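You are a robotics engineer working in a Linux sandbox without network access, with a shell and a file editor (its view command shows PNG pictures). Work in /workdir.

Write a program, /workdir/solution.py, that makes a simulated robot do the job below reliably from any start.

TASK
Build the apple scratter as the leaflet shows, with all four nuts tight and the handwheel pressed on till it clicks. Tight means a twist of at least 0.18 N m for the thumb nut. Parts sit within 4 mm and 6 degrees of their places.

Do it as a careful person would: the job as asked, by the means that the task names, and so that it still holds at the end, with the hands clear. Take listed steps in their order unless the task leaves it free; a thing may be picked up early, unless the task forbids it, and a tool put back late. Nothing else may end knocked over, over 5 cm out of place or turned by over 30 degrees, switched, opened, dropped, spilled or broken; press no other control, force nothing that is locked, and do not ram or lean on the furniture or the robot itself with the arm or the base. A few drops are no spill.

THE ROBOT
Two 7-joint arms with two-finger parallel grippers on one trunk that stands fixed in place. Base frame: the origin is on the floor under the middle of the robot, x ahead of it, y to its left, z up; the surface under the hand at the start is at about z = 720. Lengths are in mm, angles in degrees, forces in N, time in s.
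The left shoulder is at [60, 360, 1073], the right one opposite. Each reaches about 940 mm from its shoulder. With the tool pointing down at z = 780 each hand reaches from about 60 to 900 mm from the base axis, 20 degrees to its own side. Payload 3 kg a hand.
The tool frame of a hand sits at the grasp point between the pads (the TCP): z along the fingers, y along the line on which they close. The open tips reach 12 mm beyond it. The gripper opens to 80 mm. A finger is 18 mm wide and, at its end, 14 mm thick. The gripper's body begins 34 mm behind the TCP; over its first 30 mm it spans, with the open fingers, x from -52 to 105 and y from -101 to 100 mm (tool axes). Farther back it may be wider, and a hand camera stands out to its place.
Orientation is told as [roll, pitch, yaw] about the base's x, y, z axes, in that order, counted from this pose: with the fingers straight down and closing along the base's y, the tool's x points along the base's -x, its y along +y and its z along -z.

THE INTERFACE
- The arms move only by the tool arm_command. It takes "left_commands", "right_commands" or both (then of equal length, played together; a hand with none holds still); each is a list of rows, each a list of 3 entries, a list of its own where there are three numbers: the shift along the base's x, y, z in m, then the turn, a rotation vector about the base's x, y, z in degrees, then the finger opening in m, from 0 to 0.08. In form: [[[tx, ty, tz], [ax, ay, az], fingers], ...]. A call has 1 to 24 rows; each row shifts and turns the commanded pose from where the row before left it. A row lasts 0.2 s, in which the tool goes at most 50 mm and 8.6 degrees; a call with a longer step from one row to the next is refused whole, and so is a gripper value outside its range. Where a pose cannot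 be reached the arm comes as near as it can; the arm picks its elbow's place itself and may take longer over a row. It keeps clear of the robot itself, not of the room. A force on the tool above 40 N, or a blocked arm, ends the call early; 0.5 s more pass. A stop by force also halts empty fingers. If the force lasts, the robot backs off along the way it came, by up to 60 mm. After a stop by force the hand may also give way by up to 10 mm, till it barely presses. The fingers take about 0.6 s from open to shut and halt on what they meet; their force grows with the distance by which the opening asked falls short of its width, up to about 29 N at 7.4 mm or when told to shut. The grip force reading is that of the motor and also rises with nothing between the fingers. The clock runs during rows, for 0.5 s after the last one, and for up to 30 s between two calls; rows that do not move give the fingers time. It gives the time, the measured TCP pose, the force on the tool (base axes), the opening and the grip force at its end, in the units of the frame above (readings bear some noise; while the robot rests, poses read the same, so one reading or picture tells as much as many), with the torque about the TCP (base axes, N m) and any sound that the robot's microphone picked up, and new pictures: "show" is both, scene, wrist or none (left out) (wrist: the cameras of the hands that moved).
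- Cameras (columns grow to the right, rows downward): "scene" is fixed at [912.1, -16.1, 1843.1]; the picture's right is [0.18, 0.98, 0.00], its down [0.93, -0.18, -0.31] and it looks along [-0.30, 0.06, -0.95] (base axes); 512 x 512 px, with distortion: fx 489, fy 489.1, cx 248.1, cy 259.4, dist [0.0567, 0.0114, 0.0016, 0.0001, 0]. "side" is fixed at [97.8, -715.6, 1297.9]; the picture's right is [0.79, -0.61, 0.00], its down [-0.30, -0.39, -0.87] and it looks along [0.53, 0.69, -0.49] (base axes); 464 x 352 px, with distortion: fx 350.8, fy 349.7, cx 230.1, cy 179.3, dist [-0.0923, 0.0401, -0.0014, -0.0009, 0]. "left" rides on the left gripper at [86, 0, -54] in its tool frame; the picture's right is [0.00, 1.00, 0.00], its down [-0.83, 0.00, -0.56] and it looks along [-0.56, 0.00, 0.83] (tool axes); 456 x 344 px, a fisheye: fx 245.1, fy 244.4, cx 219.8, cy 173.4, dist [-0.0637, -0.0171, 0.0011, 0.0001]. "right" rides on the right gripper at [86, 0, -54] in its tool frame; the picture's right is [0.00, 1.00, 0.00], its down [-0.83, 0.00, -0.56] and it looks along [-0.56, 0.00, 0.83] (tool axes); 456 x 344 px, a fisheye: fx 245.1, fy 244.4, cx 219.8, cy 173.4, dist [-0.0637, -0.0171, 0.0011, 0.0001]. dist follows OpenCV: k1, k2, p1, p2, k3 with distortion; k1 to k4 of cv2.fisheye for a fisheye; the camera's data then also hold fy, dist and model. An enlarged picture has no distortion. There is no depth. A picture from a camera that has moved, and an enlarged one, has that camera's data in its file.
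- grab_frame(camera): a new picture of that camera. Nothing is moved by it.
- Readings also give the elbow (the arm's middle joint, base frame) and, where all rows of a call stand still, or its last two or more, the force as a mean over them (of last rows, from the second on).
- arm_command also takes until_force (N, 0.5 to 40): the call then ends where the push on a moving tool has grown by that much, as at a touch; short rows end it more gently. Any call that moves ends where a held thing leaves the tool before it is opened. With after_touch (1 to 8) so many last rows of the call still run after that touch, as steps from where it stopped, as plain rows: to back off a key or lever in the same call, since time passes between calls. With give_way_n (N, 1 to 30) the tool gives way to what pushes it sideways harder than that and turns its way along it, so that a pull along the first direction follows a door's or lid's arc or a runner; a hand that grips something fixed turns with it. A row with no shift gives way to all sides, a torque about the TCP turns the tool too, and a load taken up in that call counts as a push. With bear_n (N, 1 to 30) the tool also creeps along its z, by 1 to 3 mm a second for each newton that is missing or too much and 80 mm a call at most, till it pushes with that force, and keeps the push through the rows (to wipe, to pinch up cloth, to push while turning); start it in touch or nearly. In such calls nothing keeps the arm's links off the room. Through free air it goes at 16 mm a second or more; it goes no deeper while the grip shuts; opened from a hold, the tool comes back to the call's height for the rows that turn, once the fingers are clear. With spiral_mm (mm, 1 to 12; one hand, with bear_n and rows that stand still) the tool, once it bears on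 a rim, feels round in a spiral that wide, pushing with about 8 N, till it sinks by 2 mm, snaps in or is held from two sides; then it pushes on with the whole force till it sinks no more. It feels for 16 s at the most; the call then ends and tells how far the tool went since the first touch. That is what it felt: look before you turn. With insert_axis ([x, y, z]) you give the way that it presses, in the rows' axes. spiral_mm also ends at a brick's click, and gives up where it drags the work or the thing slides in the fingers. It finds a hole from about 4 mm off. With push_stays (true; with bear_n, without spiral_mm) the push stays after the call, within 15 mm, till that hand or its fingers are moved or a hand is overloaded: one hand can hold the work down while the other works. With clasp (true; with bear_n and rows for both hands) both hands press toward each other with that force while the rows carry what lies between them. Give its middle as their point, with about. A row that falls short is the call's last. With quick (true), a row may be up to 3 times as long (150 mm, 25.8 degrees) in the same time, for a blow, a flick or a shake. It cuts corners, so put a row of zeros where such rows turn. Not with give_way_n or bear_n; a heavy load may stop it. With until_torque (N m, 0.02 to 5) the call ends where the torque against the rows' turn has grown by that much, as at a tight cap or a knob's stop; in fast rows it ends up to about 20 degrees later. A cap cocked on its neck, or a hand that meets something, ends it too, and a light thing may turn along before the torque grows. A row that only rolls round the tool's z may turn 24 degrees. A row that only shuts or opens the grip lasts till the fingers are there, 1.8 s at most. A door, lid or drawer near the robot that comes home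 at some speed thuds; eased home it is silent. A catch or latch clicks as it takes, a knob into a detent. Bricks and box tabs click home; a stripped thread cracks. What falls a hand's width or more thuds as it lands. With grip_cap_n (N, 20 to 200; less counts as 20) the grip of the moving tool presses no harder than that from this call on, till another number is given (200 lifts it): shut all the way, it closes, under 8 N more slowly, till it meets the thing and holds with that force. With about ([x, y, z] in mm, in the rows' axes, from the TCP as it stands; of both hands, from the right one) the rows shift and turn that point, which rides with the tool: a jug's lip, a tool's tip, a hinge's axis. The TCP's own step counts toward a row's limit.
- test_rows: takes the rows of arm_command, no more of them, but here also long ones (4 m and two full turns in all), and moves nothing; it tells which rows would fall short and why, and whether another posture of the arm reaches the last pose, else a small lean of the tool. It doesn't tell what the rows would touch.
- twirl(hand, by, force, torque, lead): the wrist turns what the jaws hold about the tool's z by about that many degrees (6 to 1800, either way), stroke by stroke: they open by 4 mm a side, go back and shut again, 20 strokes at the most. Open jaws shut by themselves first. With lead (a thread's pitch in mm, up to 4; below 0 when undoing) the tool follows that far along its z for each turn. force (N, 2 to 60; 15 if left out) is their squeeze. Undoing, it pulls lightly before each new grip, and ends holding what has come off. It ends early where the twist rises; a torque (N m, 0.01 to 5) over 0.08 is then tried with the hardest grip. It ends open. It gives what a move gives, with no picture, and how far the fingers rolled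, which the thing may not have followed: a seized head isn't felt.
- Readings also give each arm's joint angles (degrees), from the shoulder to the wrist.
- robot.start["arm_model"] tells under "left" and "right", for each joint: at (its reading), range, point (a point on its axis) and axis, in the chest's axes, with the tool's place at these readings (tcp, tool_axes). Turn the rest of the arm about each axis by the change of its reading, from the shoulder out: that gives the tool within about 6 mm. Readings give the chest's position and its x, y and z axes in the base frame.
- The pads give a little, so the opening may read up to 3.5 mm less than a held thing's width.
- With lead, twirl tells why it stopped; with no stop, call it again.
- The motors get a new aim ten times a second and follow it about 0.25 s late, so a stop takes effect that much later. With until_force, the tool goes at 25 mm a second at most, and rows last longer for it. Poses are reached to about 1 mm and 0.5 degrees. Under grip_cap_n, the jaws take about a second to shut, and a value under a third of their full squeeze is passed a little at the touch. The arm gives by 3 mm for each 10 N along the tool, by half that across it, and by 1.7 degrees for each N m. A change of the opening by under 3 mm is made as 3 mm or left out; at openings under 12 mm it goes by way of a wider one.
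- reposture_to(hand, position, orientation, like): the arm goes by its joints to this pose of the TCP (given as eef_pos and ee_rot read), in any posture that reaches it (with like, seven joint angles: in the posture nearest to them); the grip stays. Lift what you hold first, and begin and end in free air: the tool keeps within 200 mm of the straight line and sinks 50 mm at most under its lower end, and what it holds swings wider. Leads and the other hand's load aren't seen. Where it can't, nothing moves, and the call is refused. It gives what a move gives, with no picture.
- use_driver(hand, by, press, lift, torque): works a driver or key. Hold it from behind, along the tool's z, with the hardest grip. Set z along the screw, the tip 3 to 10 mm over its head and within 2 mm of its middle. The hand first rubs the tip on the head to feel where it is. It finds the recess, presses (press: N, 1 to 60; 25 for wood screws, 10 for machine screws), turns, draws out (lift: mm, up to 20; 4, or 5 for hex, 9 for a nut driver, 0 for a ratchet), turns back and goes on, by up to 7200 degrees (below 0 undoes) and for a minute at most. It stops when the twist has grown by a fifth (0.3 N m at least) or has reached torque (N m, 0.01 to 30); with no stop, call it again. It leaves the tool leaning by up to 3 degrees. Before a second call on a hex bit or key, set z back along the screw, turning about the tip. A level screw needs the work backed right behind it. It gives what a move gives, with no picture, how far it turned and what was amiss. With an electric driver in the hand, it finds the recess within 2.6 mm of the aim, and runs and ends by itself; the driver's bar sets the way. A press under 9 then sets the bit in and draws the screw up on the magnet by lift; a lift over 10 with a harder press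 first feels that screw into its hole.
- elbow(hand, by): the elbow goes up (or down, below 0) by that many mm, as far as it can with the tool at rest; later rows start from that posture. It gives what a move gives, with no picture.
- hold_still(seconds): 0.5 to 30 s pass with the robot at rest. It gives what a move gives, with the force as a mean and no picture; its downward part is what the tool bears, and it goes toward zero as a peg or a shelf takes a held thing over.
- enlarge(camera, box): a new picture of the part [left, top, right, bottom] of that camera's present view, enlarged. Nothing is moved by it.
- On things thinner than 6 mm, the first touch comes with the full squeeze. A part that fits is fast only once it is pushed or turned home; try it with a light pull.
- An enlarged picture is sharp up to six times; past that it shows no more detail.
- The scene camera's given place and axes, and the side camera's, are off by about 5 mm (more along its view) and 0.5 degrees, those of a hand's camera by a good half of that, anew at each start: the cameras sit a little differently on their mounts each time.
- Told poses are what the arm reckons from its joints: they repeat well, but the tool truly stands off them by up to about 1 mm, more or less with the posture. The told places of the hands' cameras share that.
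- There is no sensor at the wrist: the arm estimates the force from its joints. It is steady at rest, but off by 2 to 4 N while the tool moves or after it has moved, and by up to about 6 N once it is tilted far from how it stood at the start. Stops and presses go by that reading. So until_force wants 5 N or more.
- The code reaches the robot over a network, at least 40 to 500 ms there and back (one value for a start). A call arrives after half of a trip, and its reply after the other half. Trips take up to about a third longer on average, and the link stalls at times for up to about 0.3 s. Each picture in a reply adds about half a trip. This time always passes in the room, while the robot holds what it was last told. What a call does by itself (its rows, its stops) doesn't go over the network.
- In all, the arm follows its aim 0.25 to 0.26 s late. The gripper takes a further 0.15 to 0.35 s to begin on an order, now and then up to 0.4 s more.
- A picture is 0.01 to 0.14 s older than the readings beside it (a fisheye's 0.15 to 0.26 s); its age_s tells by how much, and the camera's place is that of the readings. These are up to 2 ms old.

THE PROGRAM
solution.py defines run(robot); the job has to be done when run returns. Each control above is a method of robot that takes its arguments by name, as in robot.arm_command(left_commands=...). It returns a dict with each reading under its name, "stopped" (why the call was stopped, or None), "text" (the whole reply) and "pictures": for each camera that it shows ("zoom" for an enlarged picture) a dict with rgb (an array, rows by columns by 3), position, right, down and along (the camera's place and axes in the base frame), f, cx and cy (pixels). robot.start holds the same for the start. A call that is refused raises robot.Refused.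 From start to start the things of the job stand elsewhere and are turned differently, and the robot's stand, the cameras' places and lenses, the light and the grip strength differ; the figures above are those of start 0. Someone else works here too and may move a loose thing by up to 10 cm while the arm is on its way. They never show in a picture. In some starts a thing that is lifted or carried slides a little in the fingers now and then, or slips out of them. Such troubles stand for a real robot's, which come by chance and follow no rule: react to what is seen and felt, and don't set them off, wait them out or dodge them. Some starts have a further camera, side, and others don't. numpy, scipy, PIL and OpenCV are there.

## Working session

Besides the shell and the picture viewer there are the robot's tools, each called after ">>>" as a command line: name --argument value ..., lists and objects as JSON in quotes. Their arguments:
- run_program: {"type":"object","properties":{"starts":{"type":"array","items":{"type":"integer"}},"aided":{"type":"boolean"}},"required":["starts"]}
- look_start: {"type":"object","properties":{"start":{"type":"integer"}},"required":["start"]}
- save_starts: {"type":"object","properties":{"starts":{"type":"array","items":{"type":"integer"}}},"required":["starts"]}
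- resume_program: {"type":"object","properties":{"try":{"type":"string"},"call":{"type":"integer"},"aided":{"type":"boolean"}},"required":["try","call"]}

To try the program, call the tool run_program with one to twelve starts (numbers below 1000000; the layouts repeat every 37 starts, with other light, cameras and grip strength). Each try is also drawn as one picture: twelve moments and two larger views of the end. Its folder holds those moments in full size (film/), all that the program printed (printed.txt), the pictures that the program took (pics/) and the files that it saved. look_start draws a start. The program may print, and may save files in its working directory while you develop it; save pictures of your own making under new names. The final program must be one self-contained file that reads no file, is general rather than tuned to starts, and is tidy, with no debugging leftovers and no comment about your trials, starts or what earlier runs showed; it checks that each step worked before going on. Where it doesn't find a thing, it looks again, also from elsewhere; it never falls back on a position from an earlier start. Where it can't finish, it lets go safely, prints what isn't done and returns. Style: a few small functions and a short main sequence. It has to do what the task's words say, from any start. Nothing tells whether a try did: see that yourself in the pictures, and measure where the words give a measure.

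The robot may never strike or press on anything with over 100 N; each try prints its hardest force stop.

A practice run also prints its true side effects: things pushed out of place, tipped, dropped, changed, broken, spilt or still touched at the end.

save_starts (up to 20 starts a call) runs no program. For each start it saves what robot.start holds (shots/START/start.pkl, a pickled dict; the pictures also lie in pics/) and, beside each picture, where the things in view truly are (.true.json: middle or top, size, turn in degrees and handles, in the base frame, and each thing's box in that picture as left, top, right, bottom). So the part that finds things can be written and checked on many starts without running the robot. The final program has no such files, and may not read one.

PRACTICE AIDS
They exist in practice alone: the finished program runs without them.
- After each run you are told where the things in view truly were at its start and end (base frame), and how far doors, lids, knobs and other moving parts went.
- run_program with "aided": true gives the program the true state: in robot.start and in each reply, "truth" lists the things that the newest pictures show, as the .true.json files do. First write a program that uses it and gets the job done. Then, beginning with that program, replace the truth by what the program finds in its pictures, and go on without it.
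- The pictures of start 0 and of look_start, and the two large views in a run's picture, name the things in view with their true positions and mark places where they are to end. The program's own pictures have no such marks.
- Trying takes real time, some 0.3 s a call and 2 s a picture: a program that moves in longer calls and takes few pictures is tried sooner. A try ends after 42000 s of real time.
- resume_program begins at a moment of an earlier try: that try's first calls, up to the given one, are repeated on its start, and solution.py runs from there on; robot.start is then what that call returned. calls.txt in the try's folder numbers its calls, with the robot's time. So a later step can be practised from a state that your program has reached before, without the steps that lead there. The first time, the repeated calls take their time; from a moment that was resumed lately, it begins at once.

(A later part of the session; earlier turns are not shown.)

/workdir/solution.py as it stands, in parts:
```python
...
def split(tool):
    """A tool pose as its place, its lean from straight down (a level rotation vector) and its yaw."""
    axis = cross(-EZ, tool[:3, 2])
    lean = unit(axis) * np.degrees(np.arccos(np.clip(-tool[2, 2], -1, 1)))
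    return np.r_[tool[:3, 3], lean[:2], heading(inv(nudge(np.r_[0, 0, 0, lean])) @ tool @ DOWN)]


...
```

>>> run_program --starts '[124,125,126,127,128,129,130,131,132,133,134,135]'

```text
start 124: the program ran to its end; ended at 2715 s after 1023 calls; force stops 0; side effects: none; picture: runs/038_start124/film.png
truly, at the start (base frame, mm): scratter base middle [626.0, 111.0, 801.0], turned -92.0 degrees; pulp dish middle [674.0, 580.0, 735.0], turned -40.0 degrees; oak cheek middle [582.0, 233.0, 770.0], turned -92.0 degrees; top rail middle [383.0, -54.0, 731.0], turned -92.0 degrees; bronze bush middle [547.0, -50.0, 733.0], turned 40.0 degrees; oak cheek middle [554.0, 299.0, 770.0], turned 81.0 degrees; top rail middle [421.0, 103.0, 731.0], turned 2.0 degrees; bronze bush middle [374.0, -116.0, 733.0], turned 135.0 degrees; breast board middle [550.0, 400.0, 768.0], turned 0.0 degrees; breast board middle [550.0, 360.0, 768.0], turned 0.0 degrees; studded drum middle [741.0, 309.0, 758.0], turned 180.0 degrees; green hopper middle [573.0, -249.0, 751.0], turned -172.0 degrees; thumb nut middle [581.0, -105.0, 731.0], turned -99.0 degrees; thumb nut middle [809.0, -7.0, 731.0], turned 91.0 degrees; thumb nut middle [712.0, -50.0, 731.0], turned 94.0 degrees; thumb nut middle [800.0, 174.0, 731.0], turned -87.0 degrees
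truly, at the end (base frame, mm): scratter base middle [636.0, 128.0, 801.0], turned -94.0 degrees; pulp dish middle [636.0, 127.0, 750.0], turned -94.0 degrees; oak cheek middle [641.0, 187.0, 790.0], turned 86.0 degrees; top rail middle [641.0, 187.0, 851.0], turned 86.0 degrees; bronze bush middle [641.0, 187.0, 827.0], turned 86.0 degrees; oak cheek middle [632.0, 67.0, 790.0], turned -94.0 degrees; top rail middle [632.0, 68.0, 851.0], turned -94.0 degrees; bronze bush middle [633.0, 67.0, 827.0], turned -94.0 degrees; breast board middle [675.0, 125.0, 820.0], turned -94.0 degrees; breast board middle [599.0, 130.0, 820.0], turned -94.0 degrees; studded drum middle [636.0, 110.0, 833.0], turned 176.0 degrees; green hopper middle [637.0, 127.0, 893.0], turned -94.0 degrees; thumb nut middle [552.0, 73.0, 881.0], turned -61.0 degrees; thumb nut middle [720.0, 182.0, 881.0], turned 64.0 degrees; thumb nut middle [712.0, 63.0, 881.0], turned 128.0 degrees; thumb nut middle [560.0, 193.0, 881.0], turned 11.0 degrees
Trouble: the left hand falls short
The scratter is built.

start 125: the program ran to its end; ended at 2731 s after 1142 calls; force stops 0; side effects: none; picture: runs/038_start125/film.png
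truly, at the start (base frame, mm): scratter base middle [597.0, 52.0, 801.0], turned -88.0 degrees; pulp dish middle [642.0, 506.0, 735.0], turned 4.0 degrees; oak cheek middle [612.0, 203.0, 770.0], turned -89.0 degrees; top rail middle [686.0, -73.0, 731.0], turned -82.0 degrees; bronze bush middle [455.0, -237.0, 733.0], turned 40.0 degrees; oak cheek middle [675.0, 250.0, 770.0], turned 88.0 degrees; top rail middle [502.0, -142.0, 731.0], turned 88.0 degrees; bronze bush middle [850.0, -262.0, 733.0], turned 178.0 degrees; breast board middle [650.0, 350.0, 768.0], turned 0.0 degrees; breast board middle [650.0, 310.0, 768.0], turned 0.0 degrees; studded drum middle [841.0, 259.0, 758.0], turned 180.0 degrees; green hopper middle [663.0, -282.0, 751.0], turned -1.0 degrees; thumb nut middle [743.0, 15.0, 731.0], turned 17.0 degrees; thumb nut middle [770.0, 335.0, 731.0], turned -46.0 degrees; thumb nut middle [812.0, 18.0, 731.0], turned -150.0 degrees; thumb nut middle [864.0, -139.0, 731.0], turned 75.0 degrees
truly, at the end (base frame, mm): scratter base middle [596.0, 53.0, 801.0], turned -89.0 degrees; pulp dish middle [596.0, 53.0, 750.0], turned -88.0 degrees; oak cheek middle [595.0, 113.0, 790.0], turned 91.0 degrees; top rail middle [598.0, -6.0, 851.0], turned 92.0 degrees; bronze bush middle [597.0, -7.0, 827.0], turned 91.0 degrees; oak cheek middle [597.0, -7.0, 790.0], turned -88.0 degrees; top rail middle [595.0, 113.0, 851.0], turned 91.0 degrees; bronze bush middle [595.0, 114.0, 827.0], turned -89.0 degrees; breast board middle [558.0, 53.0, 820.0], turned -89.0 degrees; breast board middle [634.0, 55.0, 820.0], turned -89.0 degrees; studded drum middle [596.0, 36.0, 833.0], turned -179.0 degrees; green hopper middle [596.0, 54.0, 893.0],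 turned 92.0 degrees; thumb nut middle [517.0, -8.0, 881.0], turned 57.0 degrees; thumb nut middle [674.0, 115.0, 881.0], turned 166.0 degrees; thumb nut middle [677.0, -5.0, 881.0], turned 62.0 degrees; thumb nut middle [514.0, 111.0, 881.0], turned 99.0 degrees
Trouble: the wheel is not where it was
Trouble: the left hand was stopped: stopped in row 8 (left hand): the held thing left the tool; the commanded pose is now the measured one
Trouble: the left hand was stopped: stopped in row 19 (left hand): the held thing left the tool; the commanded pose is now the measured one
The scratter is built.

start 126: the program ran to its end; ended at 3755 s after 1524 calls; force stops 0; side effects: none; picture: runs/038_start126/film.png
truly, at the start (base frame, mm): scratter base middle [667.0, 72.0, 801.0], turned -94.0 degrees; pulp dish middle [524.0, 436.0, 735.0], turned 93.0 degrees; oak cheek middle [655.0, 199.0, 770.0], turned -95.0 degrees; top rail middle [711.0, -63.0, 731.0], turned -87.0 degrees; bronze bush middle [448.0, 2.0, 733.0], turned -166.0 degrees; oak cheek middle [645.0, 255.0, 770.0], turned 90.0 degrees; top rail middle [507.0, -203.0, 731.0], turned 148.0 degrees; bronze bush middle [465.0, -70.0, 733.0], turned -34.0 degrees; breast board middle [650.0, 350.0, 768.0], turned 0.0 degrees; breast board middle [650.0, 310.0, 768.0], turned 0.0 degrees; studded drum middle [841.0, 259.0, 758.0], turned 180.0 degrees; green hopper middle [686.0, -286.0, 751.0], turned -20.0 degrees; thumb nut middle [874.0, 43.0, 731.0], turned -82.0 degrees; thumb nut middle [796.0, -111.0, 731.0], turned -164.0 degrees; thumb nut middle [729.0, -134.0, 731.0], turned -44.0 degrees; thumb nut middle [819.0, -177.0, 731.0], turned -91.0 degrees
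truly, at the end (base frame, mm): scratter base middle [660.0, 63.0, 801.0], turned -101.0 degrees; pulp dish middle [660.0, 63.0, 750.0], turned -101.0 degrees; oak cheek middle [672.0, 122.0, 790.0], turned 80.0 degrees; top rail middle [671.0, 122.0, 851.0], turned -101.0 degrees; bronze bush middle [672.0, 122.0, 827.0], turned -101.0 degrees; oak cheek middle [649.0, 5.0, 790.0], turned -101.0 degrees; top rail middle [650.0, 5.0, 851.0], turned -101.0 degrees; bronze bush middle [649.0, 4.0, 827.0], turned 79.0 degrees; breast board middle [623.0, 70.0, 820.0], turned -101.0 degrees; breast board middle [698.0, 57.0, 820.0], turned -101.0 degrees; studded drum middle [658.0, 47.0, 833.0], turned 169.0 degrees; green hopper middle [661.0, 64.0, 893.0], turned 79.0 degrees; thumb nut middle [911.0, 118.0, 731.0], turned -83.0 degrees; thumb nut middle [727.0, -11.0, 881.0], turned -91.0 degrees; thumb nut middle [570.0, 19.0, 881.0], turned -93.0 degrees; thumb nut middle [593.0, 137.0, 881.0], turned -151.0 degrees
Trouble: the hand does not get at the nut
Trouble: the wheel is not where it was
Trouble: the nut does not get tight
Trouble: no way to take a nut to its place
Trouble: no way to take a nut to its place
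Trouble: no way to take a nut to its place
Trouble: no way to take a nut to its place
Trouble: no way to take a nut to its place
Trouble: no way to take a nut to its place
Trouble: no way to take a nut to its place
Trouble: no way to take a nut to its place
Trouble: no way to take a nut to its place
Trouble: no way to take a nut to its place
Trouble: no way to take a nut to its place
Trouble: no way to take a nut to its place
Trouble: no way to take a nut to its place
Trouble: no way to take a nut to its place
Trouble: no way to take a nut to its place
Trouble: no way to take a nut to its place
Not done: nut, wheel

start 127: the program ran to its end; ended at 2267 s after 970 calls; force stops 0; side effects: none; picture: runs/038_start127/film.png
truly, at the start (base frame, mm): scratter base middle [384.0, -57.0, 801.0], turned -114.0 degrees; pulp dish middle [705.0, 396.0, 735.0], turned 178.0 degrees; oak cheek middle [572.0, 100.0, 770.0], turned -87.0 degrees; top rail middle [562.0, -243.0, 731.0], turned 114.0 degrees; bronze bush middle [478.0, -365.0, 733.0], turned -128.0 degrees; oak cheek middle [583.0, 160.0, 770.0], turned 90.0 degrees; top rail middle [638.0, -43.0, 731.0], turned -102.0 degrees; bronze bush middle [375.0, -314.0, 733.0], turned 157.0 degrees; breast board middle [550.0, 250.0, 768.0], turned 0.0 degrees; breast board middle [550.0, 210.0, 768.0], turned 0.0 degrees; studded drum middle [741.0, 159.0, 758.0], turned 180.0 degrees; green hopper middle [621.0, -420.0, 751.0], turned 171.0 degrees; thumb nut middle [833.0, 219.0, 731.0], turned -24.0 degrees; thumb nut middle [772.0, 18.0, 731.0], turned 96.0 degrees; thumb nut middle [733.0, -127.0, 731.0], turned 61.0 degrees; thumb nut middle [595.0, -157.0, 731.0], turned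 146.0 degrees
truly, at the end (base frame, mm): scratter base middle [383.0, -55.0, 801.0], turned -115.0 degrees; pulp dish middle [384.0, -56.0, 750.0], turned 65.0 degrees; oak cheek middle [358.0, -109.0, 790.0], turned -115.0 degrees; top rail middle [358.0, -109.0, 851.0], turned -115.0 degrees; bronze bush middle [410.0, 0.0, 827.0], turned -115.0 degrees; oak cheek middle [410.0, 0.0, 790.0], turned 65.0 degrees; top rail middle [409.0, 0.0, 851.0], turned 65.0 degrees; bronze bush middle [358.0, -109.0, 827.0], turned 65.0 degrees; breast board middle [350.0, -38.0, 820.0], turned -115.0 degrees; breast board middle [418.0, -71.0, 820.0], turned 65.0 degrees; studded drum middle [377.0, -70.0, 833.0], turned 155.0 degrees; green hopper middle [384.0, -55.0, 893.0], turned -115.0 degrees; thumb nut middle [336.0, 34.0, 881.0], turned -61.0 degrees; thumb nut middle [285.0, -75.0, 881.0], turned 100.0 degrees; thumb nut middle [481.0, -34.0, 881.0], turned 158.0 degrees; thumb nut middle [430.0, -143.0, 881.0], turned -19.0 degrees
Trouble: the left hand was stopped: stopped in row 7 (left hand): the held thing left the tool; the commanded pose is now the measured one
Trouble: the right hand was stopped: stopped in row 6 (right hand): the held thing left the tool; the commanded pose is now the measured one
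The scratter is built.

start 128: the program ran to its end; ended at 2605 s after 1005 calls; force stops 1, the hardest at 40 N; side effects: none; picture: runs/038_start128/film.png
truly, at the start (base frame, mm): scratter base middle [601.0, -8.0, 801.0], turned -83.0 degrees; pulp dish middle [736.0, 497.0, 735.0], turned 143.0 degrees; oak cheek middle [620.0, 118.0, 770.0], turned -88.0 degrees; top rail middle [629.0, -141.0, 731.0], turned -96.0 degrees; bronze bush middle [433.0, -365.0, 733.0], turned -61.0 degrees; oak cheek middle [643.0, 183.0, 770.0], turned 96.0 degrees; top rail middle [633.0, -206.0, 731.0], turned -90.0 degrees; bronze bush middle [568.0, -268.0, 733.0], turned -177.0 degrees; breast board middle [600.0, 300.0, 768.0], turned 0.0 degrees; breast board middle [600.0, 260.0, 768.0], turned 0.0 degrees; studded drum middle [791.0, 209.0, 758.0], turned 180.0 degrees; green hopper middle [691.0, -374.0, 751.0], turned -92.0 degrees; thumb nut middle [760.0, -76.0, 731.0], turned 152.0 degrees; thumb nut middle [786.0, -247.0, 731.0], turned -169.0 degrees; thumb nut middle [847.0, -113.0, 731.0], turned -3.0 degrees; thumb nut middle [519.0, -357.0, 731.0], turned 72.0 degrees
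truly, at the end (base frame, mm): scratter base middle [599.0, -13.0, 801.0], turned -87.0 degrees; pulp dish middle [599.0, -13.0, 750.0], turned 93.0 degrees; oak cheek middle [596.0, 47.0, 790.0], turned 93.0 degrees; top rail middle [601.0, -73.0, 851.0], turned 93.0 degrees; bronze bush middle [596.0, 47.0, 827.0], turned -87.0 degrees; oak cheek middle [601.0, -72.0, 790.0], turned -87.0 degrees; top rail middle [596.0, 47.0, 851.0], turned 93.0 degrees; bronze bush middle [601.0, -72.0, 827.0], turned 92.0 degrees; breast board middle [561.0, -14.0, 820.0], turned -88.0 degrees; breast board middle [636.0, -10.0, 820.0], turned -88.0 degrees; studded drum middle [599.0, -29.0, 833.0], turned -178.0 degrees; green hopper middle [599.0, -12.0, 893.0], turned -87.0 degrees; thumb nut middle [522.0, -77.0, 881.0], turned -104.0 degrees; thumb nut middle [682.0, -70.0, 881.0], turned -69.0 degrees; thumb nut middle [516.0, 43.0, 881.0], turned -43.0 degrees; thumb nut middle [676.0, 50.0, 881.0], turned -139.0 degrees
Trouble: the dish has turned in the fingers
The scratter is built.

start 129: the program ran to its end; ended at 2469 s after 994 calls; force stops 0; side effects: none; picture: runs/038_start129/film.png
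truly, at the start (base frame, mm): scratter base middle [641.0, 106.0, 801.0], turned -93.0 degrees; pulp dish middle [514.0, 617.0, 735.0], turned -65.0 degrees; oak cheek middle [626.0, 253.0, 770.0], turned -89.0 degrees; top rail middle [429.0, 107.0, 731.0], turned -159.0 degrees; bronze bush middle [787.0, 10.0, 733.0], turned 129.0 degrees; oak cheek middle [645.0, 297.0, 770.0], turned 90.0 degrees; top rail middle [479.0, -110.0, 731.0], turned -70.0 degrees; bronze bush middle [414.0, -279.0, 733.0], turned -149.0 degrees; breast board middle [600.0, 400.0, 768.0], turned 0.0 degrees; breast board middle [600.0, 360.0, 768.0], turned 0.0 degrees; studded drum middle [791.0, 309.0, 758.0], turned 180.0 degrees; green hopper middle [689.0, -188.0, 751.0], turned 19.0 degrees; thumb nut middle [676.0, -31.0, 731.0], turned 45.0 degrees; thumb nut middle [620.0, -33.0, 731.0], turned -10.0 degrees; thumb nut middle [732.0, -14.0, 731.0], turned 13.0 degrees; thumb nut middle [787.0, 106.0, 731.0], turned -161.0 degrees
truly, at the end (base frame, mm): scratter base middle [641.0, 106.0, 801.0], turned -93.0 degrees; pulp dish middle [641.0, 106.0, 750.0], turned 87.0 degrees; oak cheek middle [645.0, 166.0, 790.0], turned 86.0 degrees; top rail middle [646.0, 166.0, 851.0], turned -93.0 degrees; bronze bush middle [638.0, 46.0, 827.0], turned 86.0 degrees; oak cheek middle [638.0, 46.0, 790.0], turned -93.0 degrees; top rail middle [638.0, 46.0, 851.0], turned 87.0 degrees; bronze bush middle [645.0, 166.0, 827.0], turned 86.0 degrees; breast board middle [604.0, 108.0, 820.0], turned -94.0 degrees; breast board middle [679.0, 104.0, 820.0], turned -94.0 degrees; studded drum middle [641.0, 89.0, 833.0], turned 176.0 degrees; green hopper middle [641.0, 106.0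, 893.0], turned 87.0 degrees; thumb nut middle [565.0, 170.0, 881.0], turned 95.0 degrees; thumb nut middle [558.0, 51.0, 881.0], turned -57.0 degrees; thumb nut middle [717.0, 41.0, 881.0], turned 79.0 degrees; thumb nut middle [724.0, 161.0, 881.0], turned -91.0 degrees
The scratter is built.

start 130: the program ran to its end; ended at 2724 s after 1120 calls; force stops 0; side effects: none; picture: runs/038_start130/film.png
truly, at the start (base frame, mm): scratter base middle [562.0, 54.0, 801.0], turned -85.0 degrees; pulp dish middle [549.0, 506.0, 735.0], turned 140.0 degrees; oak cheek middle [585.0, 184.0, 770.0], turned -96.0 degrees; top rail middle [625.0, -91.0, 731.0], turned -89.0 degrees; bronze bush middle [402.0, -271.0, 733.0], turned -83.0 degrees; oak cheek middle [557.0, 260.0, 770.0], turned 92.0 degrees; top rail middle [581.0, -156.0, 731.0], turned -107.0 degrees; bronze bush middle [467.0, -259.0, 733.0], turned -15.0 degrees; breast board middle [550.0, 350.0, 768.0], turned 0.0 degrees; breast board middle [550.0, 310.0, 768.0], turned 0.0 degrees; studded drum middle [741.0, 259.0, 758.0], turned 180.0 degrees; green hopper middle [604.0, -336.0, 751.0], turned -6.0 degrees; thumb nut middle [708.0, 109.0, 731.0], turned -175.0 degrees; thumb nut middle [675.0, 391.0, 731.0], turned 118.0 degrees; thumb nut middle [757.0, -37.0, 731.0], turned -58.0 degrees; thumb nut middle [717.0, -150.0, 731.0], turned -12.0 degrees
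truly, at the end (base frame, mm): scratter base middle [560.0, 52.0, 801.0], turned -86.0 degrees; pulp dish middle [561.0, 52.0, 750.0], turned 94.0 degrees; oak cheek middle [556.0, 112.0, 790.0], turned 94.0 degrees; top rail middle [556.0, 112.0, 851.0], turned -86.0 degrees; bronze bush middle [565.0, -8.0, 827.0], turned -86.0 degrees; oak cheek middle [565.0, -7.0, 790.0], turned -86.0 degrees; top rail middle [565.0, -7.0, 851.0], turned 94.0 degrees; bronze bush middle [556.0, 112.0, 827.0], turned -86.0 degrees; breast board middle [523.0, 49.0, 820.0], turned -86.0 degrees; breast board middle [599.0, 55.0, 820.0], turned -86.0 degrees; studded drum middle [562.0, 35.0, 833.0], turned -176.0 degrees; green hopper middle [561.0, 53.0, 893.0], turned 94.0 degrees; thumb nut middle [635.0, 118.0, 881.0], turned -28.0 degrees; thumb nut middle [484.0, -14.0, 881.0], turned 114.0 degrees; thumb nut middle [476.0, 106.0, 881.0], turned -80.0 degrees; thumb nut middle [644.0, -2.0, 881.0], turned 50.0 degrees
Trouble: the cheek has slid too far in the fingers
Trouble: the right hand was stopped: stopped in row 14 (right hand): the held thing left the tool; the commanded pose is now the measured one
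The scratter is built.

start 131: the program ran to its end; ended at 2340 s after 1019 calls; force stops 1, the hardest at 40 N; side effects: none; picture: runs/038_start131/film.png
truly, at the start (base frame, mm): scratter base middle [628.0, 40.0, 801.0], turned -95.0 degrees; pulp dish middle [436.0, 498.0, 735.0], turned 55.0 degrees; oak cheek middle [557.0, 189.0, 770.0], turned -93.0 degrees; top rail middle [427.0, 113.0, 731.0], turned 2.0 degrees; bronze bush middle [700.0, -87.0, 733.0], turned -145.0 degrees; oak cheek middle [486.0, 241.0, 770.0], turned 91.0 degrees; top rail middle [291.0, -248.0, 731.0], turned 52.0 degrees; bronze bush middle [528.0, -87.0, 733.0], turned 151.0 degrees; breast board middle [550.0, 350.0, 768.0], turned 0.0 degrees; breast board middle [550.0, 310.0, 768.0], turned 0.0 degrees; studded drum middle [741.0, 259.0, 758.0], turned 180.0 degrees; green hopper middle [569.0, -274.0, 751.0], turned -2.0 degrees; thumb nut middle [802.0, -39.0, 731.0], turned 180.0 degrees; thumb nut middle [781.0, 60.0, 731.0], turned 122.0 degrees; thumb nut middle [679.0, -193.0, 731.0], turned 171.0 degrees; thumb nut middle [693.0, -269.0, 731.0], turned -1.0 degrees
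truly, at the end (base frame, mm): scratter base middle [626.0, 43.0, 801.0], turned -93.0 degrees; pulp dish middle [627.0, 43.0, 750.0], turned -93.0 degrees; oak cheek middle [629.0, 103.0, 790.0], turned 87.0 degrees; top rail middle [629.0, 103.0, 851.0], turned -93.0 degrees; bronze bush middle [629.0, 103.0, 827.0], turned -93.0 degrees; oak cheek middle [622.0, -16.0, 790.0], turned -93.0 degrees; top rail middle [623.0, -16.0, 851.0], turned -93.0 degrees; bronze bush middle [623.0, -17.0, 827.0], turned 87.0 degrees; breast board middle [664.0, 41.0, 820.0], turned -94.0 degrees; breast board middle [588.0, 45.0, 820.0], turned -94.0 degrees; studded drum middle [625.0, 26.0, 833.0], turned 177.0 degrees; green hopper middle [626.0, 44.0, 893.0], turned 87.0 degrees; thumb nut middle [709.0, 99.0, 881.0], turned -78.0 degrees; thumb nut middle [549.0, 108.0, 881.0], turned -136.0 degrees; thumb nut middle [703.0, -21.0, 881.0], turned -88.0 degrees; thumb nut middle [543.0, -12.0, 881.0], turned -27.0 degrees
Trouble: the hand does not get at the rail
The scratter is built.

start 132: the program ran to its end; ended at 2576 s after 1045 calls; force stops 0; side effects: none; picture: runs/038_start132/film.png
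truly, at the start (base frame, mm): scratter base middle [585.0, -100.0, 801.0], turned -90.0 degrees; pulp dish middle [641.0, 294.0, 735.0], turned 0.0 degrees; oak cheek middle [563.0, 23.0, 770.0], turned -80.0 degrees; top rail middle [324.0, -255.0, 731.0], turned 164.0 degrees; bronze bush middle [406.0, -67.0, 733.0], turned 122.0 degrees; oak cheek middle [535.0, 107.0, 770.0], turned 95.0 degrees; top rail middle [579.0, -255.0, 731.0], turned -77.0 degrees; bronze bush middle [366.0, -385.0, 733.0], turned 162.0 degrees; breast board middle [550.0, 200.0, 768.0], turned 0.0 degrees; breast board middle [550.0, 160.0, 768.0], turned 0.0 degrees; studded drum middle [741.0, 109.0, 758.0], turned 180.0 degrees; green hopper middle [618.0, -452.0, 751.0], turned -1.0 degrees; thumb nut middle [811.0, 230.0, 731.0], turned 10.0 degrees; thumb nut middle [756.0, -63.0, 731.0], turned -77.0 degrees; thumb nut middle [789.0, -269.0, 731.0], turned -139.0 degrees; thumb nut middle [753.0, -203.0, 731.0], turned 100.0 degrees
truly, at the end (base frame, mm): scratter base middle [585.0, -100.0, 801.0], turned -90.0 degrees; pulp dish middle [586.0, -101.0, 750.0], turned -89.0 degrees; oak cheek middle [586.0, -161.0, 790.0], turned -89.0 degrees; top rail middle [586.0, -41.0, 851.0], turned -89.0 degrees; bronze bush middle [585.0, -40.0, 827.0], turned 91.0 degrees; oak cheek middle [585.0, -41.0, 790.0], turned 91.0 degrees; top rail middle [587.0, -160.0, 851.0], turned 91.0 degrees; bronze bush middle [587.0, -160.0, 827.0], turned -89.0 degrees; breast board middle [548.0, -102.0, 820.0], turned 91.0 degrees; breast board middle [624.0, -101.0, 820.0], turned 91.0 degrees; studded drum middle [586.0, -117.0, 833.0], turned -179.0 degrees; green hopper middle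 [586.0, -100.0, 893.0], turned 91.0 degrees; thumb nut middle [665.0, -40.0, 881.0], turned -125.0 degrees; thumb nut middle [505.0, -41.0, 881.0], turned -133.0 degrees; thumb nut middle [666.0, -160.0, 881.0], turned 150.0 degrees; thumb nut middle [506.0, -161.0, 881.0], turned 22.0 degrees
Trouble: the dish is not where it was
Trouble: the right hand was stopped: stopped in row 17 (right hand): the held thing left the tool; the commanded pose is now the measured one
The scratter is built.

start 133: the program ran to its end; ended at 2284 s after 951 calls; force stops 0; side effects: none; picture: runs/038_start133/film.png
truly, at the start (base frame, mm): scratter base middle [537.0, -54.0, 801.0], turned -86.0 degrees; pulp dish middle [404.0, 329.0, 735.0], turned -61.0 degrees; oak cheek middle [584.0, 67.0, 770.0], turned -92.0 degrees; top rail middle [355.0, 52.0, 731.0], turned 23.0 degrees; bronze bush middle [338.0, -227.0, 733.0], turned -38.0 degrees; oak cheek middle [536.0, 137.0, 770.0], turned 108.0 degrees; top rail middle [565.0, -241.0, 731.0], turned -88.0 degrees; bronze bush middle [544.0, -292.0, 733.0], turned -14.0 degrees; breast board middle [550.0, 250.0, 768.0], turned 0.0 degrees; breast board middle [550.0, 210.0, 768.0], turned 0.0 degrees; studded drum middle [741.0, 159.0, 758.0], turned 180.0 degrees; green hopper middle [596.0, -445.0, 751.0], turned 35.0 degrees; thumb nut middle [888.0, 217.0, 731.0], turned -5.0 degrees; thumb nut middle [658.0, 234.0, 731.0], turned 48.0 degrees; thumb nut middle [809.0, -23.0, 731.0], turned -92.0 degrees; thumb nut middle [690.0, -103.0, 731.0], turned 93.0 degrees
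truly, at the end (base frame, mm): scratter base middle [536.0, -55.0, 801.0], turned -87.0 degrees; pulp dish middle [536.0, -55.0, 750.0], turned 93.0 degrees; oak cheek middle [534.0, 4.0, 790.0], turned 93.0 degrees; top rail middle [533.0, 4.0, 851.0], turned -87.0 degrees; bronze bush middle [540.0, -115.0, 827.0], turned 93.0 degrees; oak cheek middle [540.0, -115.0, 790.0], turned -87.0 degrees; top rail middle [540.0, -115.0, 851.0], turned -87.0 degrees; bronze bush middle [534.0, 5.0, 827.0], turned -87.0 degrees; breast board middle [499.0, -58.0, 820.0], turned -87.0 degrees; breast board middle [575.0, -53.0, 820.0], turned 92.0 degrees; studded drum middle [537.0, -72.0, 833.0], turned 3.0 degrees; green hopper middle [537.0, -56.0, 893.0], turned 93.0 degrees; thumb nut middle [460.0, -119.0, 881.0], turned -161.0 degrees; thumb nut middle [613.0, 10.0, 881.0], turned -91.0 degrees; thumb nut middle [620.0, -110.0, 881.0], turned 155.0 degrees; thumb nut middle [453.0, 1.0, 881.0], turned 145.0 degrees
Trouble: the rail is not where it was
The scratter is built.

start 134: the program ran to its end; ended at 2452 s after 992 calls; force stops 0; side effects: none; picture: runs/038_start134/film.png
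truly, at the start (base frame, mm): scratter base middle [655.0, -7.0, 801.0], turned -90.0 degrees; pulp dish middle [727.0, 391.0, 735.0], turned 97.0 degrees; oak cheek middle [610.0, 111.0, 770.0], turned -91.0 degrees; top rail middle [435.0, -129.0, 731.0], turned 10.0 degrees; bronze bush middle [473.0, -360.0, 733.0], turned -174.0 degrees; oak cheek middle [642.0, 201.0, 770.0], turned 83.0 degrees; top rail middle [626.0, -196.0, 731.0], turned -92.0 degrees; bronze bush middle [417.0, -346.0, 733.0], turned -34.0 degrees; breast board middle [600.0, 300.0, 768.0], turned 0.0 degrees; breast board middle [600.0, 260.0, 768.0], turned 0.0 degrees; studded drum middle [791.0, 209.0, 758.0], turned 180.0 degrees; green hopper middle [668.0, -372.0, 751.0], turned -17.0 degrees; thumb nut middle [817.0, -13.0, 731.0], turned 113.0 degrees; thumb nut middle [644.0, -142.0, 731.0], turned 177.0 degrees; thumb nut middle [836.0, -64.0, 731.0], turned -107.0 degrees; thumb nut middle [734.0, -137.0, 731.0], turned 46.0 degrees
truly, at the end (base frame, mm): scratter base middle [655.0, -2.0, 801.0], turned -89.0 degrees; pulp dish middle [656.0, -3.0, 750.0], turned -89.0 degrees; oak cheek middle [654.0, 58.0, 790.0], turned 92.0 degrees; top rail middle [654.0, 58.0, 851.0], turned 91.0 degrees; bronze bush middle [657.0, -62.0, 827.0], turned 92.0 degrees; oak cheek middle [657.0, -61.0, 790.0], turned -88.0 degrees; top rail middle [657.0, -62.0, 851.0], turned -88.0 degrees; bronze bush middle [654.0, 58.0, 827.0], turned -88.0 degrees; breast board middle [618.0, -3.0, 820.0], turned -89.0 degrees; breast board middle [693.0, -1.0, 820.0], turned -89.0 degrees; studded drum middle [656.0, -19.0, 833.0], turned -178.0 degrees; green hopper middle [656.0, -2.0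, 893.0], turned 91.0 degrees; thumb nut middle [576.0, -64.0, 881.0], turned 4.0 degrees; thumb nut middle [733.0, 60.0, 881.0], turned 136.0 degrees; thumb nut middle [573.0, 56.0, 881.0], turned 19.0 degrees; thumb nut middle [736.0, -60.0, 881.0], turned 139.0 degrees
The scratter is built.

start 135: the program ran to its end; ended at 2414 s after 1020 calls; force stops 0; side effects: none; picture: runs/038_start135/film.png
truly, at the start (base frame, mm): scratter base middle [583.0, 75.0, 801.0], turned -90.0 degrees; pulp dish middle [354.0, 406.0, 735.0], turned -128.0 degrees; oak cheek middle [564.0, 192.0, 770.0], turned -89.0 degrees; top rail middle [597.0, -75.0, 731.0], turned -78.0 degrees; bronze bush middle [399.0, -27.0, 733.0], turned -81.0 degrees; oak cheek middle [520.0, 251.0, 770.0], turned 91.0 degrees; top rail middle [567.0, -152.0, 731.0], turned -97.0 degrees; bronze bush middle [429.0, -149.0, 733.0], turned 132.0 degrees; breast board middle [550.0, 350.0, 768.0], turned 0.0 degrees; breast board middle [550.0, 310.0, 768.0], turned 0.0 degrees; studded drum middle [741.0, 259.0, 758.0], turned 180.0 degrees; green hopper middle [534.0, -309.0, 751.0], turned 27.0 degrees; thumb nut middle [751.0, 9.0, 731.0], turned -83.0 degrees; thumb nut middle [746.0, -113.0, 731.0], turned 88.0 degrees; thumb nut middle [809.0, 215.0, 731.0], turned -163.0 degrees; thumb nut middle [769.0, -64.0, 731.0], turned 172.0 degrees
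truly, at the end (base frame, mm): scratter base middle [579.0, 77.0, 801.0], turned -91.0 degrees; pulp dish middle [580.0, 77.0, 750.0], turned 90.0 degrees; oak cheek middle [581.0, 138.0, 790.0], turned 90.0 degrees; top rail middle [580.0, 137.0, 851.0], turned 89.0 degrees; bronze bush middle [580.0, 138.0, 827.0], turned -91.0 degrees; oak cheek middle [578.0, 18.0, 790.0], turned -91.0 degrees; top rail middle [579.0, 18.0, 851.0], turned -91.0 degrees; bronze bush middle [578.0, 18.0, 827.0], turned -91.0 degrees; breast board middle [542.0, 79.0, 820.0], turned -91.0 degrees; breast board middle [617.0, 78.0, 820.0], turned -91.0 degrees; studded drum middle [578.0, 61.0, 833.0], turned -1.0 degrees; green hopper middle [579.0, 78.0, 893.0], turned 89.0 degrees; thumb nut middle [499.0, 18.0, 881.0], turned -64.0 degrees; thumb nut middle [660.0, 136.0, 881.0], turned -168.0 degrees; thumb nut middle [659.0, 16.0, 881.0], turned 18.0 degrees; thumb nut middle [500.0, 138.0, 881.0], turned 20.0 degrees
Trouble: the right hand was stopped: stopped in row 7 (right hand): the held thing left the tool; the commanded pose is now the measured one
The scratter is built.
```

```bash
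cd /workdir; ls runs/038_start126/ runs/038_start126/film; wc -l runs/038_start126/calls.txt; sed -n 1,5p runs/038_start126/calls.txt | cut -c1-200; python3 -c "
import cv2; print(cv2.imread('runs/038_start124/film.png').shape)"
```

```text
runs/038_start126/:
calls.txt
film
film.png
pics
printed.txt
solution.py

runs/038_start126/film:
00_0s.png
01_71s.png
02_147s.png
03_327s.png
04_654s.png
05_992s.png
06_1222s.png
07_1672s.png
08_2301s.png
09_2995s.png
10_3319s.png
11_3755s.png
1524 runs/038_start126/calls.txt
1 2.2 s arm_command
2 3.5 s reposture_to
3 6.5 s arm_command
4 6.7 s grab_frame
5 8.0 s reposture_to
(1000, 1280, 3)
```

View /workdir/runs/038_start126/film.png

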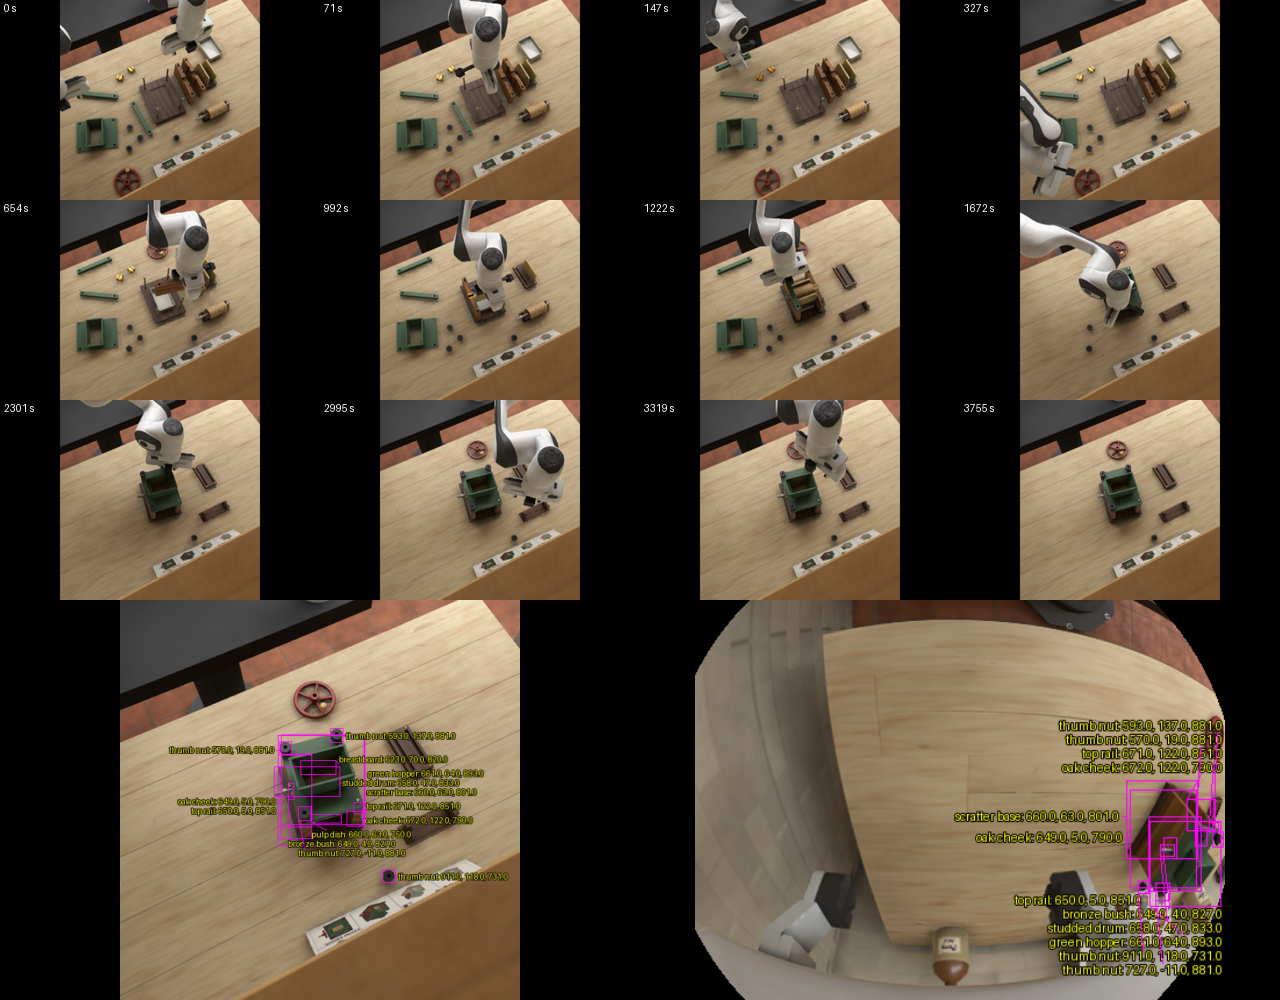

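```bash
cd /workdir; grep -n twirl runs/038_start126/calls.txt | awk '{print $1,$2}' | tr '\n' ' ' | cut -c1-1200; echo; for s in 124 125 127 128 129 130 131 132 133 134 135; do echo -n "$s:$(grep -c twirl runs/038_start$s/calls.txt) "; done; echo; cat dev/xtruth.py; ls runs/038_start126/pics | wc -l
```

```text
707:707 1575.6 709:709 1586.4 711:711 1596.9 713:713 1607.7 715:715 1657.2 718:718 1664.0 721:721 1672.5 722:722 1674.7 723:723 1676.9 724:724 1679.2 725:725 1681.4 726:726 1683.6 727:727 1685.9 728:728 1688.1 729:729 1690.3 730:730 1692.6 731:731 1694.8 732:732 1697.0 733:733 1699.3 734:734 1701.5 735:735 1703.8 736:736 1706.0 737:737 1708.2 738:738 1710.5 739:739 1712.7 740:740 1715.0 741:741 1717.2 742:742 1719.4 743:743 1721.7 744:744 1723.9 745:745 1726.1 746:746 1728.4 747:747 1730.6 748:748 1732.9 749:749 1735.1 750:750 1737.4 751:751 1739.6 752:752 1741.8 753:753 1744.1 754:754 1746.3 798:798 1852.4 855:855 2024.5 857:857 2035.3 860:860 2048.4 862:862 2068.8 864:864 2085.7 911:911 2236.8 913:913 2247.6 915:915 2258.4 917:917 2269.2 919:919 2281.2 921:921 2300.9 923:923 2321.4 

124:44 125:16 127:18 128:21 129:17 130:26 131:23 132:19 133:21 134:21 135:27 
NAMES={'scratter base':'base','pulp dish':'dish','oak cheek':'cheek','top rail':'rail','bronze bush':'bush','breast board':'board','studded drum':'drum','green hopper':'hopper','thumb nut':'nut','red handwheel':'wheel'}
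def layout(i):
    seen={}
    for f in glob.glob(f'/workdir/shots/{i}/pics/*.true.json'):
        for t in json.load(open(f))['things']: seen[(t['name'],tuple(t['centre']))]=t
    out=[]
    for t in seen.values():
        k=NAMES[t['name']]
        out.append((k,pose(t['centre'][0],t['centre'][1]+16.5,758,yaw=-90) if k=='drum' else pose(*t['centre'][:2],t['foot_top_z'][0],yaw=t['yaw'])))
    return out
def start(i): return pickle.load(open(f'/workdir/shots/{i}/start.pkl','rb'))
SURVEYED=sorted(int(f.split('start')[1].split('/')[0]) for f in glob.glob('/workdir/runs/01[78]_start*/views.pkl'))
def survey(i,calibrated=True):
    o=pickle.load(open(glob.glob(f'/workdir/runs/01[78]_start{i}/views.pkl')[0],'rb'))
    mounts={h:Item([],np.eye(4),(3,3,3,.4,.4,.4)) for h in HANDS}
    views=[View(v['picture'],mounts[v['hand']],v['gap']) for v in o]
    for v,r in zip(views,o): v.tag,v.hand=r['tag'],r['hand']
    if calibrated:
        lay=layout(i); b=single('base',[m for k,m in lay if k=='base'][0],(3,3,0,0,0,3))
        refine([v for v in views if v.tag=='cal'],[b],[(SHAPES[k],m) for k,m in lay if k=='cheek'],list(mounts.values()),rounds=(5,4,3,2,1.5,1,.7))
    return views,mounts
WHEELS=pickle.load(open('/tmp/wheels.pkl','rb')); WH={0:(811,-305,-126),1:(814,-366,122),2:(830,-285,-9),3:(885,-255,125),5:(849,-198,115),6:(797,-452,34),7:(781,-230,62),9:(864,-229,-132),11:(813,-325,96),14:(942,-252,-84),16:(803,-402,-81),22:(807,-343,128),26:(941,-370,144),33:(665,-210,-81)}
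def bench_of(i):
    lay=layout(i); d=[m for k,m in lay if k=='drum'][0]
    w=WH.get(i) or (*WHEELS[i][:2],i*77)
    loose=[Part(k,m) for k,m in lay if k!='base']+[Part('wheel',pose(w[0],w[1],720,yaw=w[2]))]
    leaf={2:(816,32),3:(893,74)}.get(i,(d[0,3]+101,d[1,3]-16.5-209))
    fixed=[Part('leaflet',pose(*leaf,720)),Part('cradle',d)]+[Part('rack',m) for k,m in lay if k=='board']
    return Bench([m for k,m in lay if k=='base'][0],[],loose,fixed)
def fake_arms():
    class Rb: start=start(1)
    link=Link(Rb()); return [Arm(link,h) for h in HANDS]
840
```

```bash
cd /workdir; sed -n '696,724p;754,800p' runs/038_start126/calls.txt | awk '{printf "%s:%s:%s ", $1,$2,$4}'; echo; echo; grep -n twirl runs/038_start124/calls.txt | awk '{print $1,$2}' | cut -d: -f2 | tr '\n' ' ' | cut -c1-900; echo; grep -h "twirl" runs/030_start11[2-4]/log.txt | sed 's/.*STOP//' | cut -c1-170 | sed 's/[0-9.]\+/N/g' | sort | uniq -c | sort -rn | head
```

```text
696:1520.2:arm_command 697:1520.4:enlarge 698:1527.8:arm_command 699:1534.6:arm_command 700:1541.8:arm_command 701:1548.5:arm_command 702:1548.7:enlarge 703:1555.9:arm_command 704:1562.8:arm_command 705:1566.4:arm_command 706:1568.7:arm_command 707:1575.6:twirl 708:1579.5:arm_command 709:1586.4:twirl 710:1590.3:arm_command 711:1596.9:twirl 712:1600.8:arm_command 713:1607.7:twirl 714:1611.6:arm_command 715:1657.2:twirl 716:1659.7:arm_command 717:1662.1:arm_command 718:1664.0:twirl 719:1666.3:arm_command 720:1668.7:arm_command 721:1672.5:twirl 722:1674.7:twirl 723:1676.9:twirl 724:1679.2:twirl 754:1746.3:twirl 755:1748.0:arm_command 756:1753.6:arm_command 757:1755.5:arm_command 758:1756.8:reposture_to 759:1758.3:arm_command 760:1758.5:grab_frame 761:1761.2:arm_command 762:1761.4:grab_frame 763:1764.5:arm_command 764:1764.7:grab_frame 765:1766.3:reposture_to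 766:1769.1:arm_command 767:1769.3:grab_frame 768:1770.6:reposture_to 769:1773.3:arm_command 770:1775.3:reposture_to 771:1776.8:arm_command 772:1777.0:grab_frame 773:1779.7:arm_command 774:1780.0:grab_frame 775:1783.0:arm_command 776:1783.3:grab_frame 777:1784.9:reposture_to 778:1787.7:arm_command 779:1787.9:grab_frame 780:1789.2:reposture_to 781:1804.9:arm_command 782:1805.1:grab_frame 783:1805.5:enlarge 784:1806.6:arm_command 785:1811.0:arm_command 786:1811.2:grab_frame 787:1812.6:reposture_to 788:1812.8:enlarge 789:1817.4:arm_command 790:1817.6:grab_frame 791:1819.2:reposture_to 792:1819.5:enlarge 793:1833.4:arm_command 794:1834.7:reposture_to 795:1836.5:arm_command 796:1839.0:arm_command 797:1839.2:enlarge 798:1852.4:twirl 799:1854.9:arm_command 800:1855.1:enlarge 

644 1319.3 646 1329.9 648 1340.5 650 1351.1 652 1372.6 654 1392.8 656 1404.7 658 1423.9 660 1444.0 662 1462.1 720 1628.0 722 1638.6 724 1649.2 726 1659.8 728 1676.9 788 1848.1 790 1858.7 792 1869.3 794 1889.3 796 1901.3 798 1922.3 800 1943.7 803 1966.8 805 1988.3 807 2009.6 809 2029.9 876 2221.8 878 2233.2 880 2253.0 882 2264.1 884 2275.2 886 2287.5 888 2299.6 890 2311.3 892 2330.6 894 2341.8 896 2353.6 898 2365.3 900 2386.1 902 2414.6 904 2444.7 955 2552.1 957 2563.8 959 2579.7 

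      1  the twist at the wrist rose to the torque asked for heard None F [N, N, N] T [N, N, N] at [N, -N, N]
      1  the twist at the wrist rose to the torque asked for heard None F [N, N, N] T [-N, N, N] at [N, N, N]
      1  the twist at the wrist rose to the torque asked for heard None F [N, N, N] T [-N, N, -N] at [N, -N, N]
      1  the twist at the wrist rose to the torque asked for heard None F [N, N, -N] T [-N, N, -N] at [N, N, N]
      1  the twist at the wrist rose to the torque asked for heard None F [N, -N, N] T [N, N, N] at [N, N, N]
      1  the twist at the wrist rose to the torque asked for heard None F [N, -N, N] T [N, N, -N] at [N, N, N]
      1  the twist at the wrist rose to the torque asked for heard None F [N, -N, N] T [N, N, -N] at [N, -N, N]
      1  the twist at the wrist rose to the torque asked for heard None F [N, -N, -N] T [N, N, -N] at [N, N, N]
      1  the twist at the wrist rose to the torque asked for heard None F [N, -N, -N] T [N, -N, -N] at [N, -N, N]
      1  the twist at the wrist rose to the torque asked for heard None F [-N, N, -N] T [N, -N, -N] at [N, -N, N]
```

```bash
cd /workdir; grep -h "twirl" runs/0[23]*/log.txt | sed 's/.*STOP//; s/heard.*//' | cut -c1-170 | sed 's/[0-9.]\+/N/g' | sort | uniq -c | sort -rn | head; cat > /tmp/t1.py <<'EOF'
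def run(robot):
    s = robot.start
    print({k: v for k, v in s.items() if k not in ('pictures', 'arm_model', 'truth')})
    hand = min(('left', 'right'), key=lambda h: s[h + '_eef_pos'][2])
    for k in range(8):
        r = robot.twirl(hand=hand, by=60, lead=1.25, torque=0.3)
        print(k, r['time_s'], r['stopped'], r[hand + '_eef_pos'], r[hand + '_ee_rot'], r[hand + '_force'], r[hand + '_ft_torque'], r['text'].split('\n')[0][:300])
EOF
cp /tmp/t1.py solution.py
```

```text
    240  the twist at the wrist rose to the torque asked for 
```

>>> resume_program --try "038_start126" --call 715 --aided true

```text
start 126: the program ran to its end; ended at 1675 s after 8 calls; force stops 0; side effects: none; picture: runs/039_start126/film.png
truly, at the start (base frame, mm): scratter base middle [667.0, 72.0, 801.0], turned -94.0 degrees; pulp dish middle [524.0, 436.0, 735.0], turned 93.0 degrees; oak cheek middle [655.0, 199.0, 770.0], turned -95.0 degrees; top rail middle [711.0, -63.0, 731.0], turned -87.0 degrees; bronze bush middle [448.0, 2.0, 733.0], turned -166.0 degrees; oak cheek middle [645.0, 255.0, 770.0], turned 90.0 degrees; top rail middle [507.0, -203.0, 731.0], turned 148.0 degrees; bronze bush middle [465.0, -70.0, 733.0], turned -34.0 degrees; breast board middle [650.0, 350.0, 768.0], turned 0.0 degrees; breast board middle [650.0, 310.0, 768.0], turned 0.0 degrees; studded drum middle [841.0, 259.0, 758.0], turned 180.0 degrees; green hopper middle [686.0, -286.0, 751.0], turned -20.0 degrees; thumb nut middle [874.0, 43.0, 731.0], turned -82.0 degrees; thumb nut middle [796.0, -111.0, 731.0], turned -164.0 degrees; thumb nut middle [729.0, -134.0, 731.0], turned -44.0 degrees; thumb nut middle [819.0, -177.0, 731.0], turned -91.0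 degrees
truly, at the end (base frame, mm): scratter base middle [662.0, 65.0, 801.0], turned -100.0 degrees; pulp dish middle [661.0, 65.0, 750.0], turned -100.0 degrees; oak cheek middle [673.0, 124.0, 790.0], turned 80.0 degrees; top rail middle [672.0, 124.0, 851.0], turned -100.0 degrees; bronze bush middle [673.0, 124.0, 827.0], turned -100.0 degrees; oak cheek middle [652.0, 6.0, 790.0], turned -100.0 degrees; top rail middle [652.0, 6.0, 851.0], turned -100.0 degrees; bronze bush middle [652.0, 6.0, 827.0], turned 80.0 degrees; breast board middle [625.0, 72.0, 820.0], turned -100.0 degrees; breast board middle [700.0, 59.0, 820.0], turned -100.0 degrees; studded drum middle [660.0, 49.0, 833.0], turned 170.0 degrees; green hopper middle [663.0, 65.0, 893.0], turned 80.0 degrees; thumb nut middle [911.0, 118.0, 731.0], turned -83.0 degrees; thumb nut middle [731.0, -8.0, 881.0], turned -80.0 degrees; thumb nut middle [729.0, -134.0, 731.0], turned -44.0 degrees; thumb nut middle [819.0, -177.0, 731.0], turned -91.0 degrees
0.9]\nright_eef_pos: [745.6, 5.8, 906.0]\nright_ee_rot: [-0.4, -0.2, -141.1]\nright_force: [-0.2, -2.1, 0.5]\nright_mean force: [-0.17, -2.07, 0.73]\nright_ft_torque: [0.14, 0.02, 0.02]\nright_finger_gap: 0.0\nright_grip_force: 27.4\nright_joint angles: [12.7, 57.6, 27.4, 58.4, -24.2, 69.3, -181.5]\nright_elbow: [349.8, -256.0, 1180.9]\nchest position: [-0.2, 0.0, 1072.9]\nchest axes: [[1.0, 0.0, 0.0], [0.0, 1.0, 0.0], [0.0, 0.0, 1.0]]\nstops so far: 2\nfingers rolled: 47.0\nstrokes: 1\nstopped: the grip shut on nothing', 'time_s': 1657.2, 'left_eef_pos': [400.6, 480.4, 1080.3], 'left_ee_rot': [-0.2, 0.0, 0.0], 'left_force': [1.3, 1.0, 0.6], 'left_mean force': [1.29, 1.06, 0.55], 'left_ft_torque': [0.03, 0.16, -0.06], 'left_finger_gap': 79.5,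 'left_grip_force': 0.0, 'left_joint angles': [-19.4, -33.9, -0.2, 149.9, 0.1, 64.1, -19.5], 'left_elbow': [-42.0, 324.0, 1380.9], 'right_eef_pos': [745.6, 5.8, 906.0], 'right_ee_rot': [-0.4, -0.2, -141.1], 'right_force': [-0.2, -2.1, 0.5], 'right_mean force': [-0.17, -2.07, 0.73], 'right_ft_torque': [0.14, 0.02, 0.02], 'right_finger_gap': 0.0, 'right_grip_force': 27.4, 'right_joint angles': [12.7, 57.6, 27.4, 58.4, -24.2, 69.3, -181.5], 'right_elbow': [349.8, -256.0, 1180.9], 'chest position': [-0.2, 0.0, 1072.9], 'chest axes': [[1.0, 0.0, 0.0], [0.0, 1.0, 0.0], [0.0, 0.0, 1.0]], 'stops so far': 2, 'fingers rolled': 47.0, 'strokes': 1}
0 1659.4 the jaws are shut, and hold nothing [745.6, 5.8, 906.0] [-0.4, -0.2, -141.1] [-0.1, -2.0, 0.7] [0.13, 0.02, 0.02] time_s: 1659.4
1 1661.7 the jaws are shut, and hold nothing [745.6, 5.8, 906.0] [-0.4, -0.2, -141.1] [-0.1, -2.1, 0.6] [0.14, 0.02, 0.02] time_s: 1661.7
2 1663.9 the jaws are shut, and hold nothing [745.6, 5.8, 906.0] [-0.4, -0.2, -141.1] [-0.1, -2.0, 0.7] [0.13, 0.03, 0.02] time_s: 1663.9
3 1666.2 the jaws are shut, and hold nothing [745.6, 5.8, 906.0] [-0.4, -0.2, -141.1] [-0.1, -2.0, 0.8] [0.13, 0.03, 0.01] time_s: 1666.2
4 1668.4 the jaws are shut, and hold nothing [745.6, 5.8, 906.0] [-0.4, -0.2, -141.1] [-0.2, -2.0, 0.8] [0.13, 0.02, 0.01] time_s: 1668.4
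5 1670.6 the jaws are shut, and hold nothing [745.6, 5.8, 906.0] [-0.4, -0.2, -141.1] [-0.1, -2.0, 0.8] [0.13, 0.02, 0.02] time_s: 1670.6
6 1672.8 the jaws are shut, and hold nothing [745.6, 5.8, 906.0] [-0.4, -0.2, -141.1] [0.0, -1.9, 0.6] [0.12, 0.03, 0.02] time_s: 1672.8
7 1675.1 the jaws are shut, and hold nothing [745.6, 5.8, 906.0] [-0.4, -0.2, -141.1] [-0.1, -2.0, 0.8] [0.13, 0.02, 0.02] time_s: 1675.1
```

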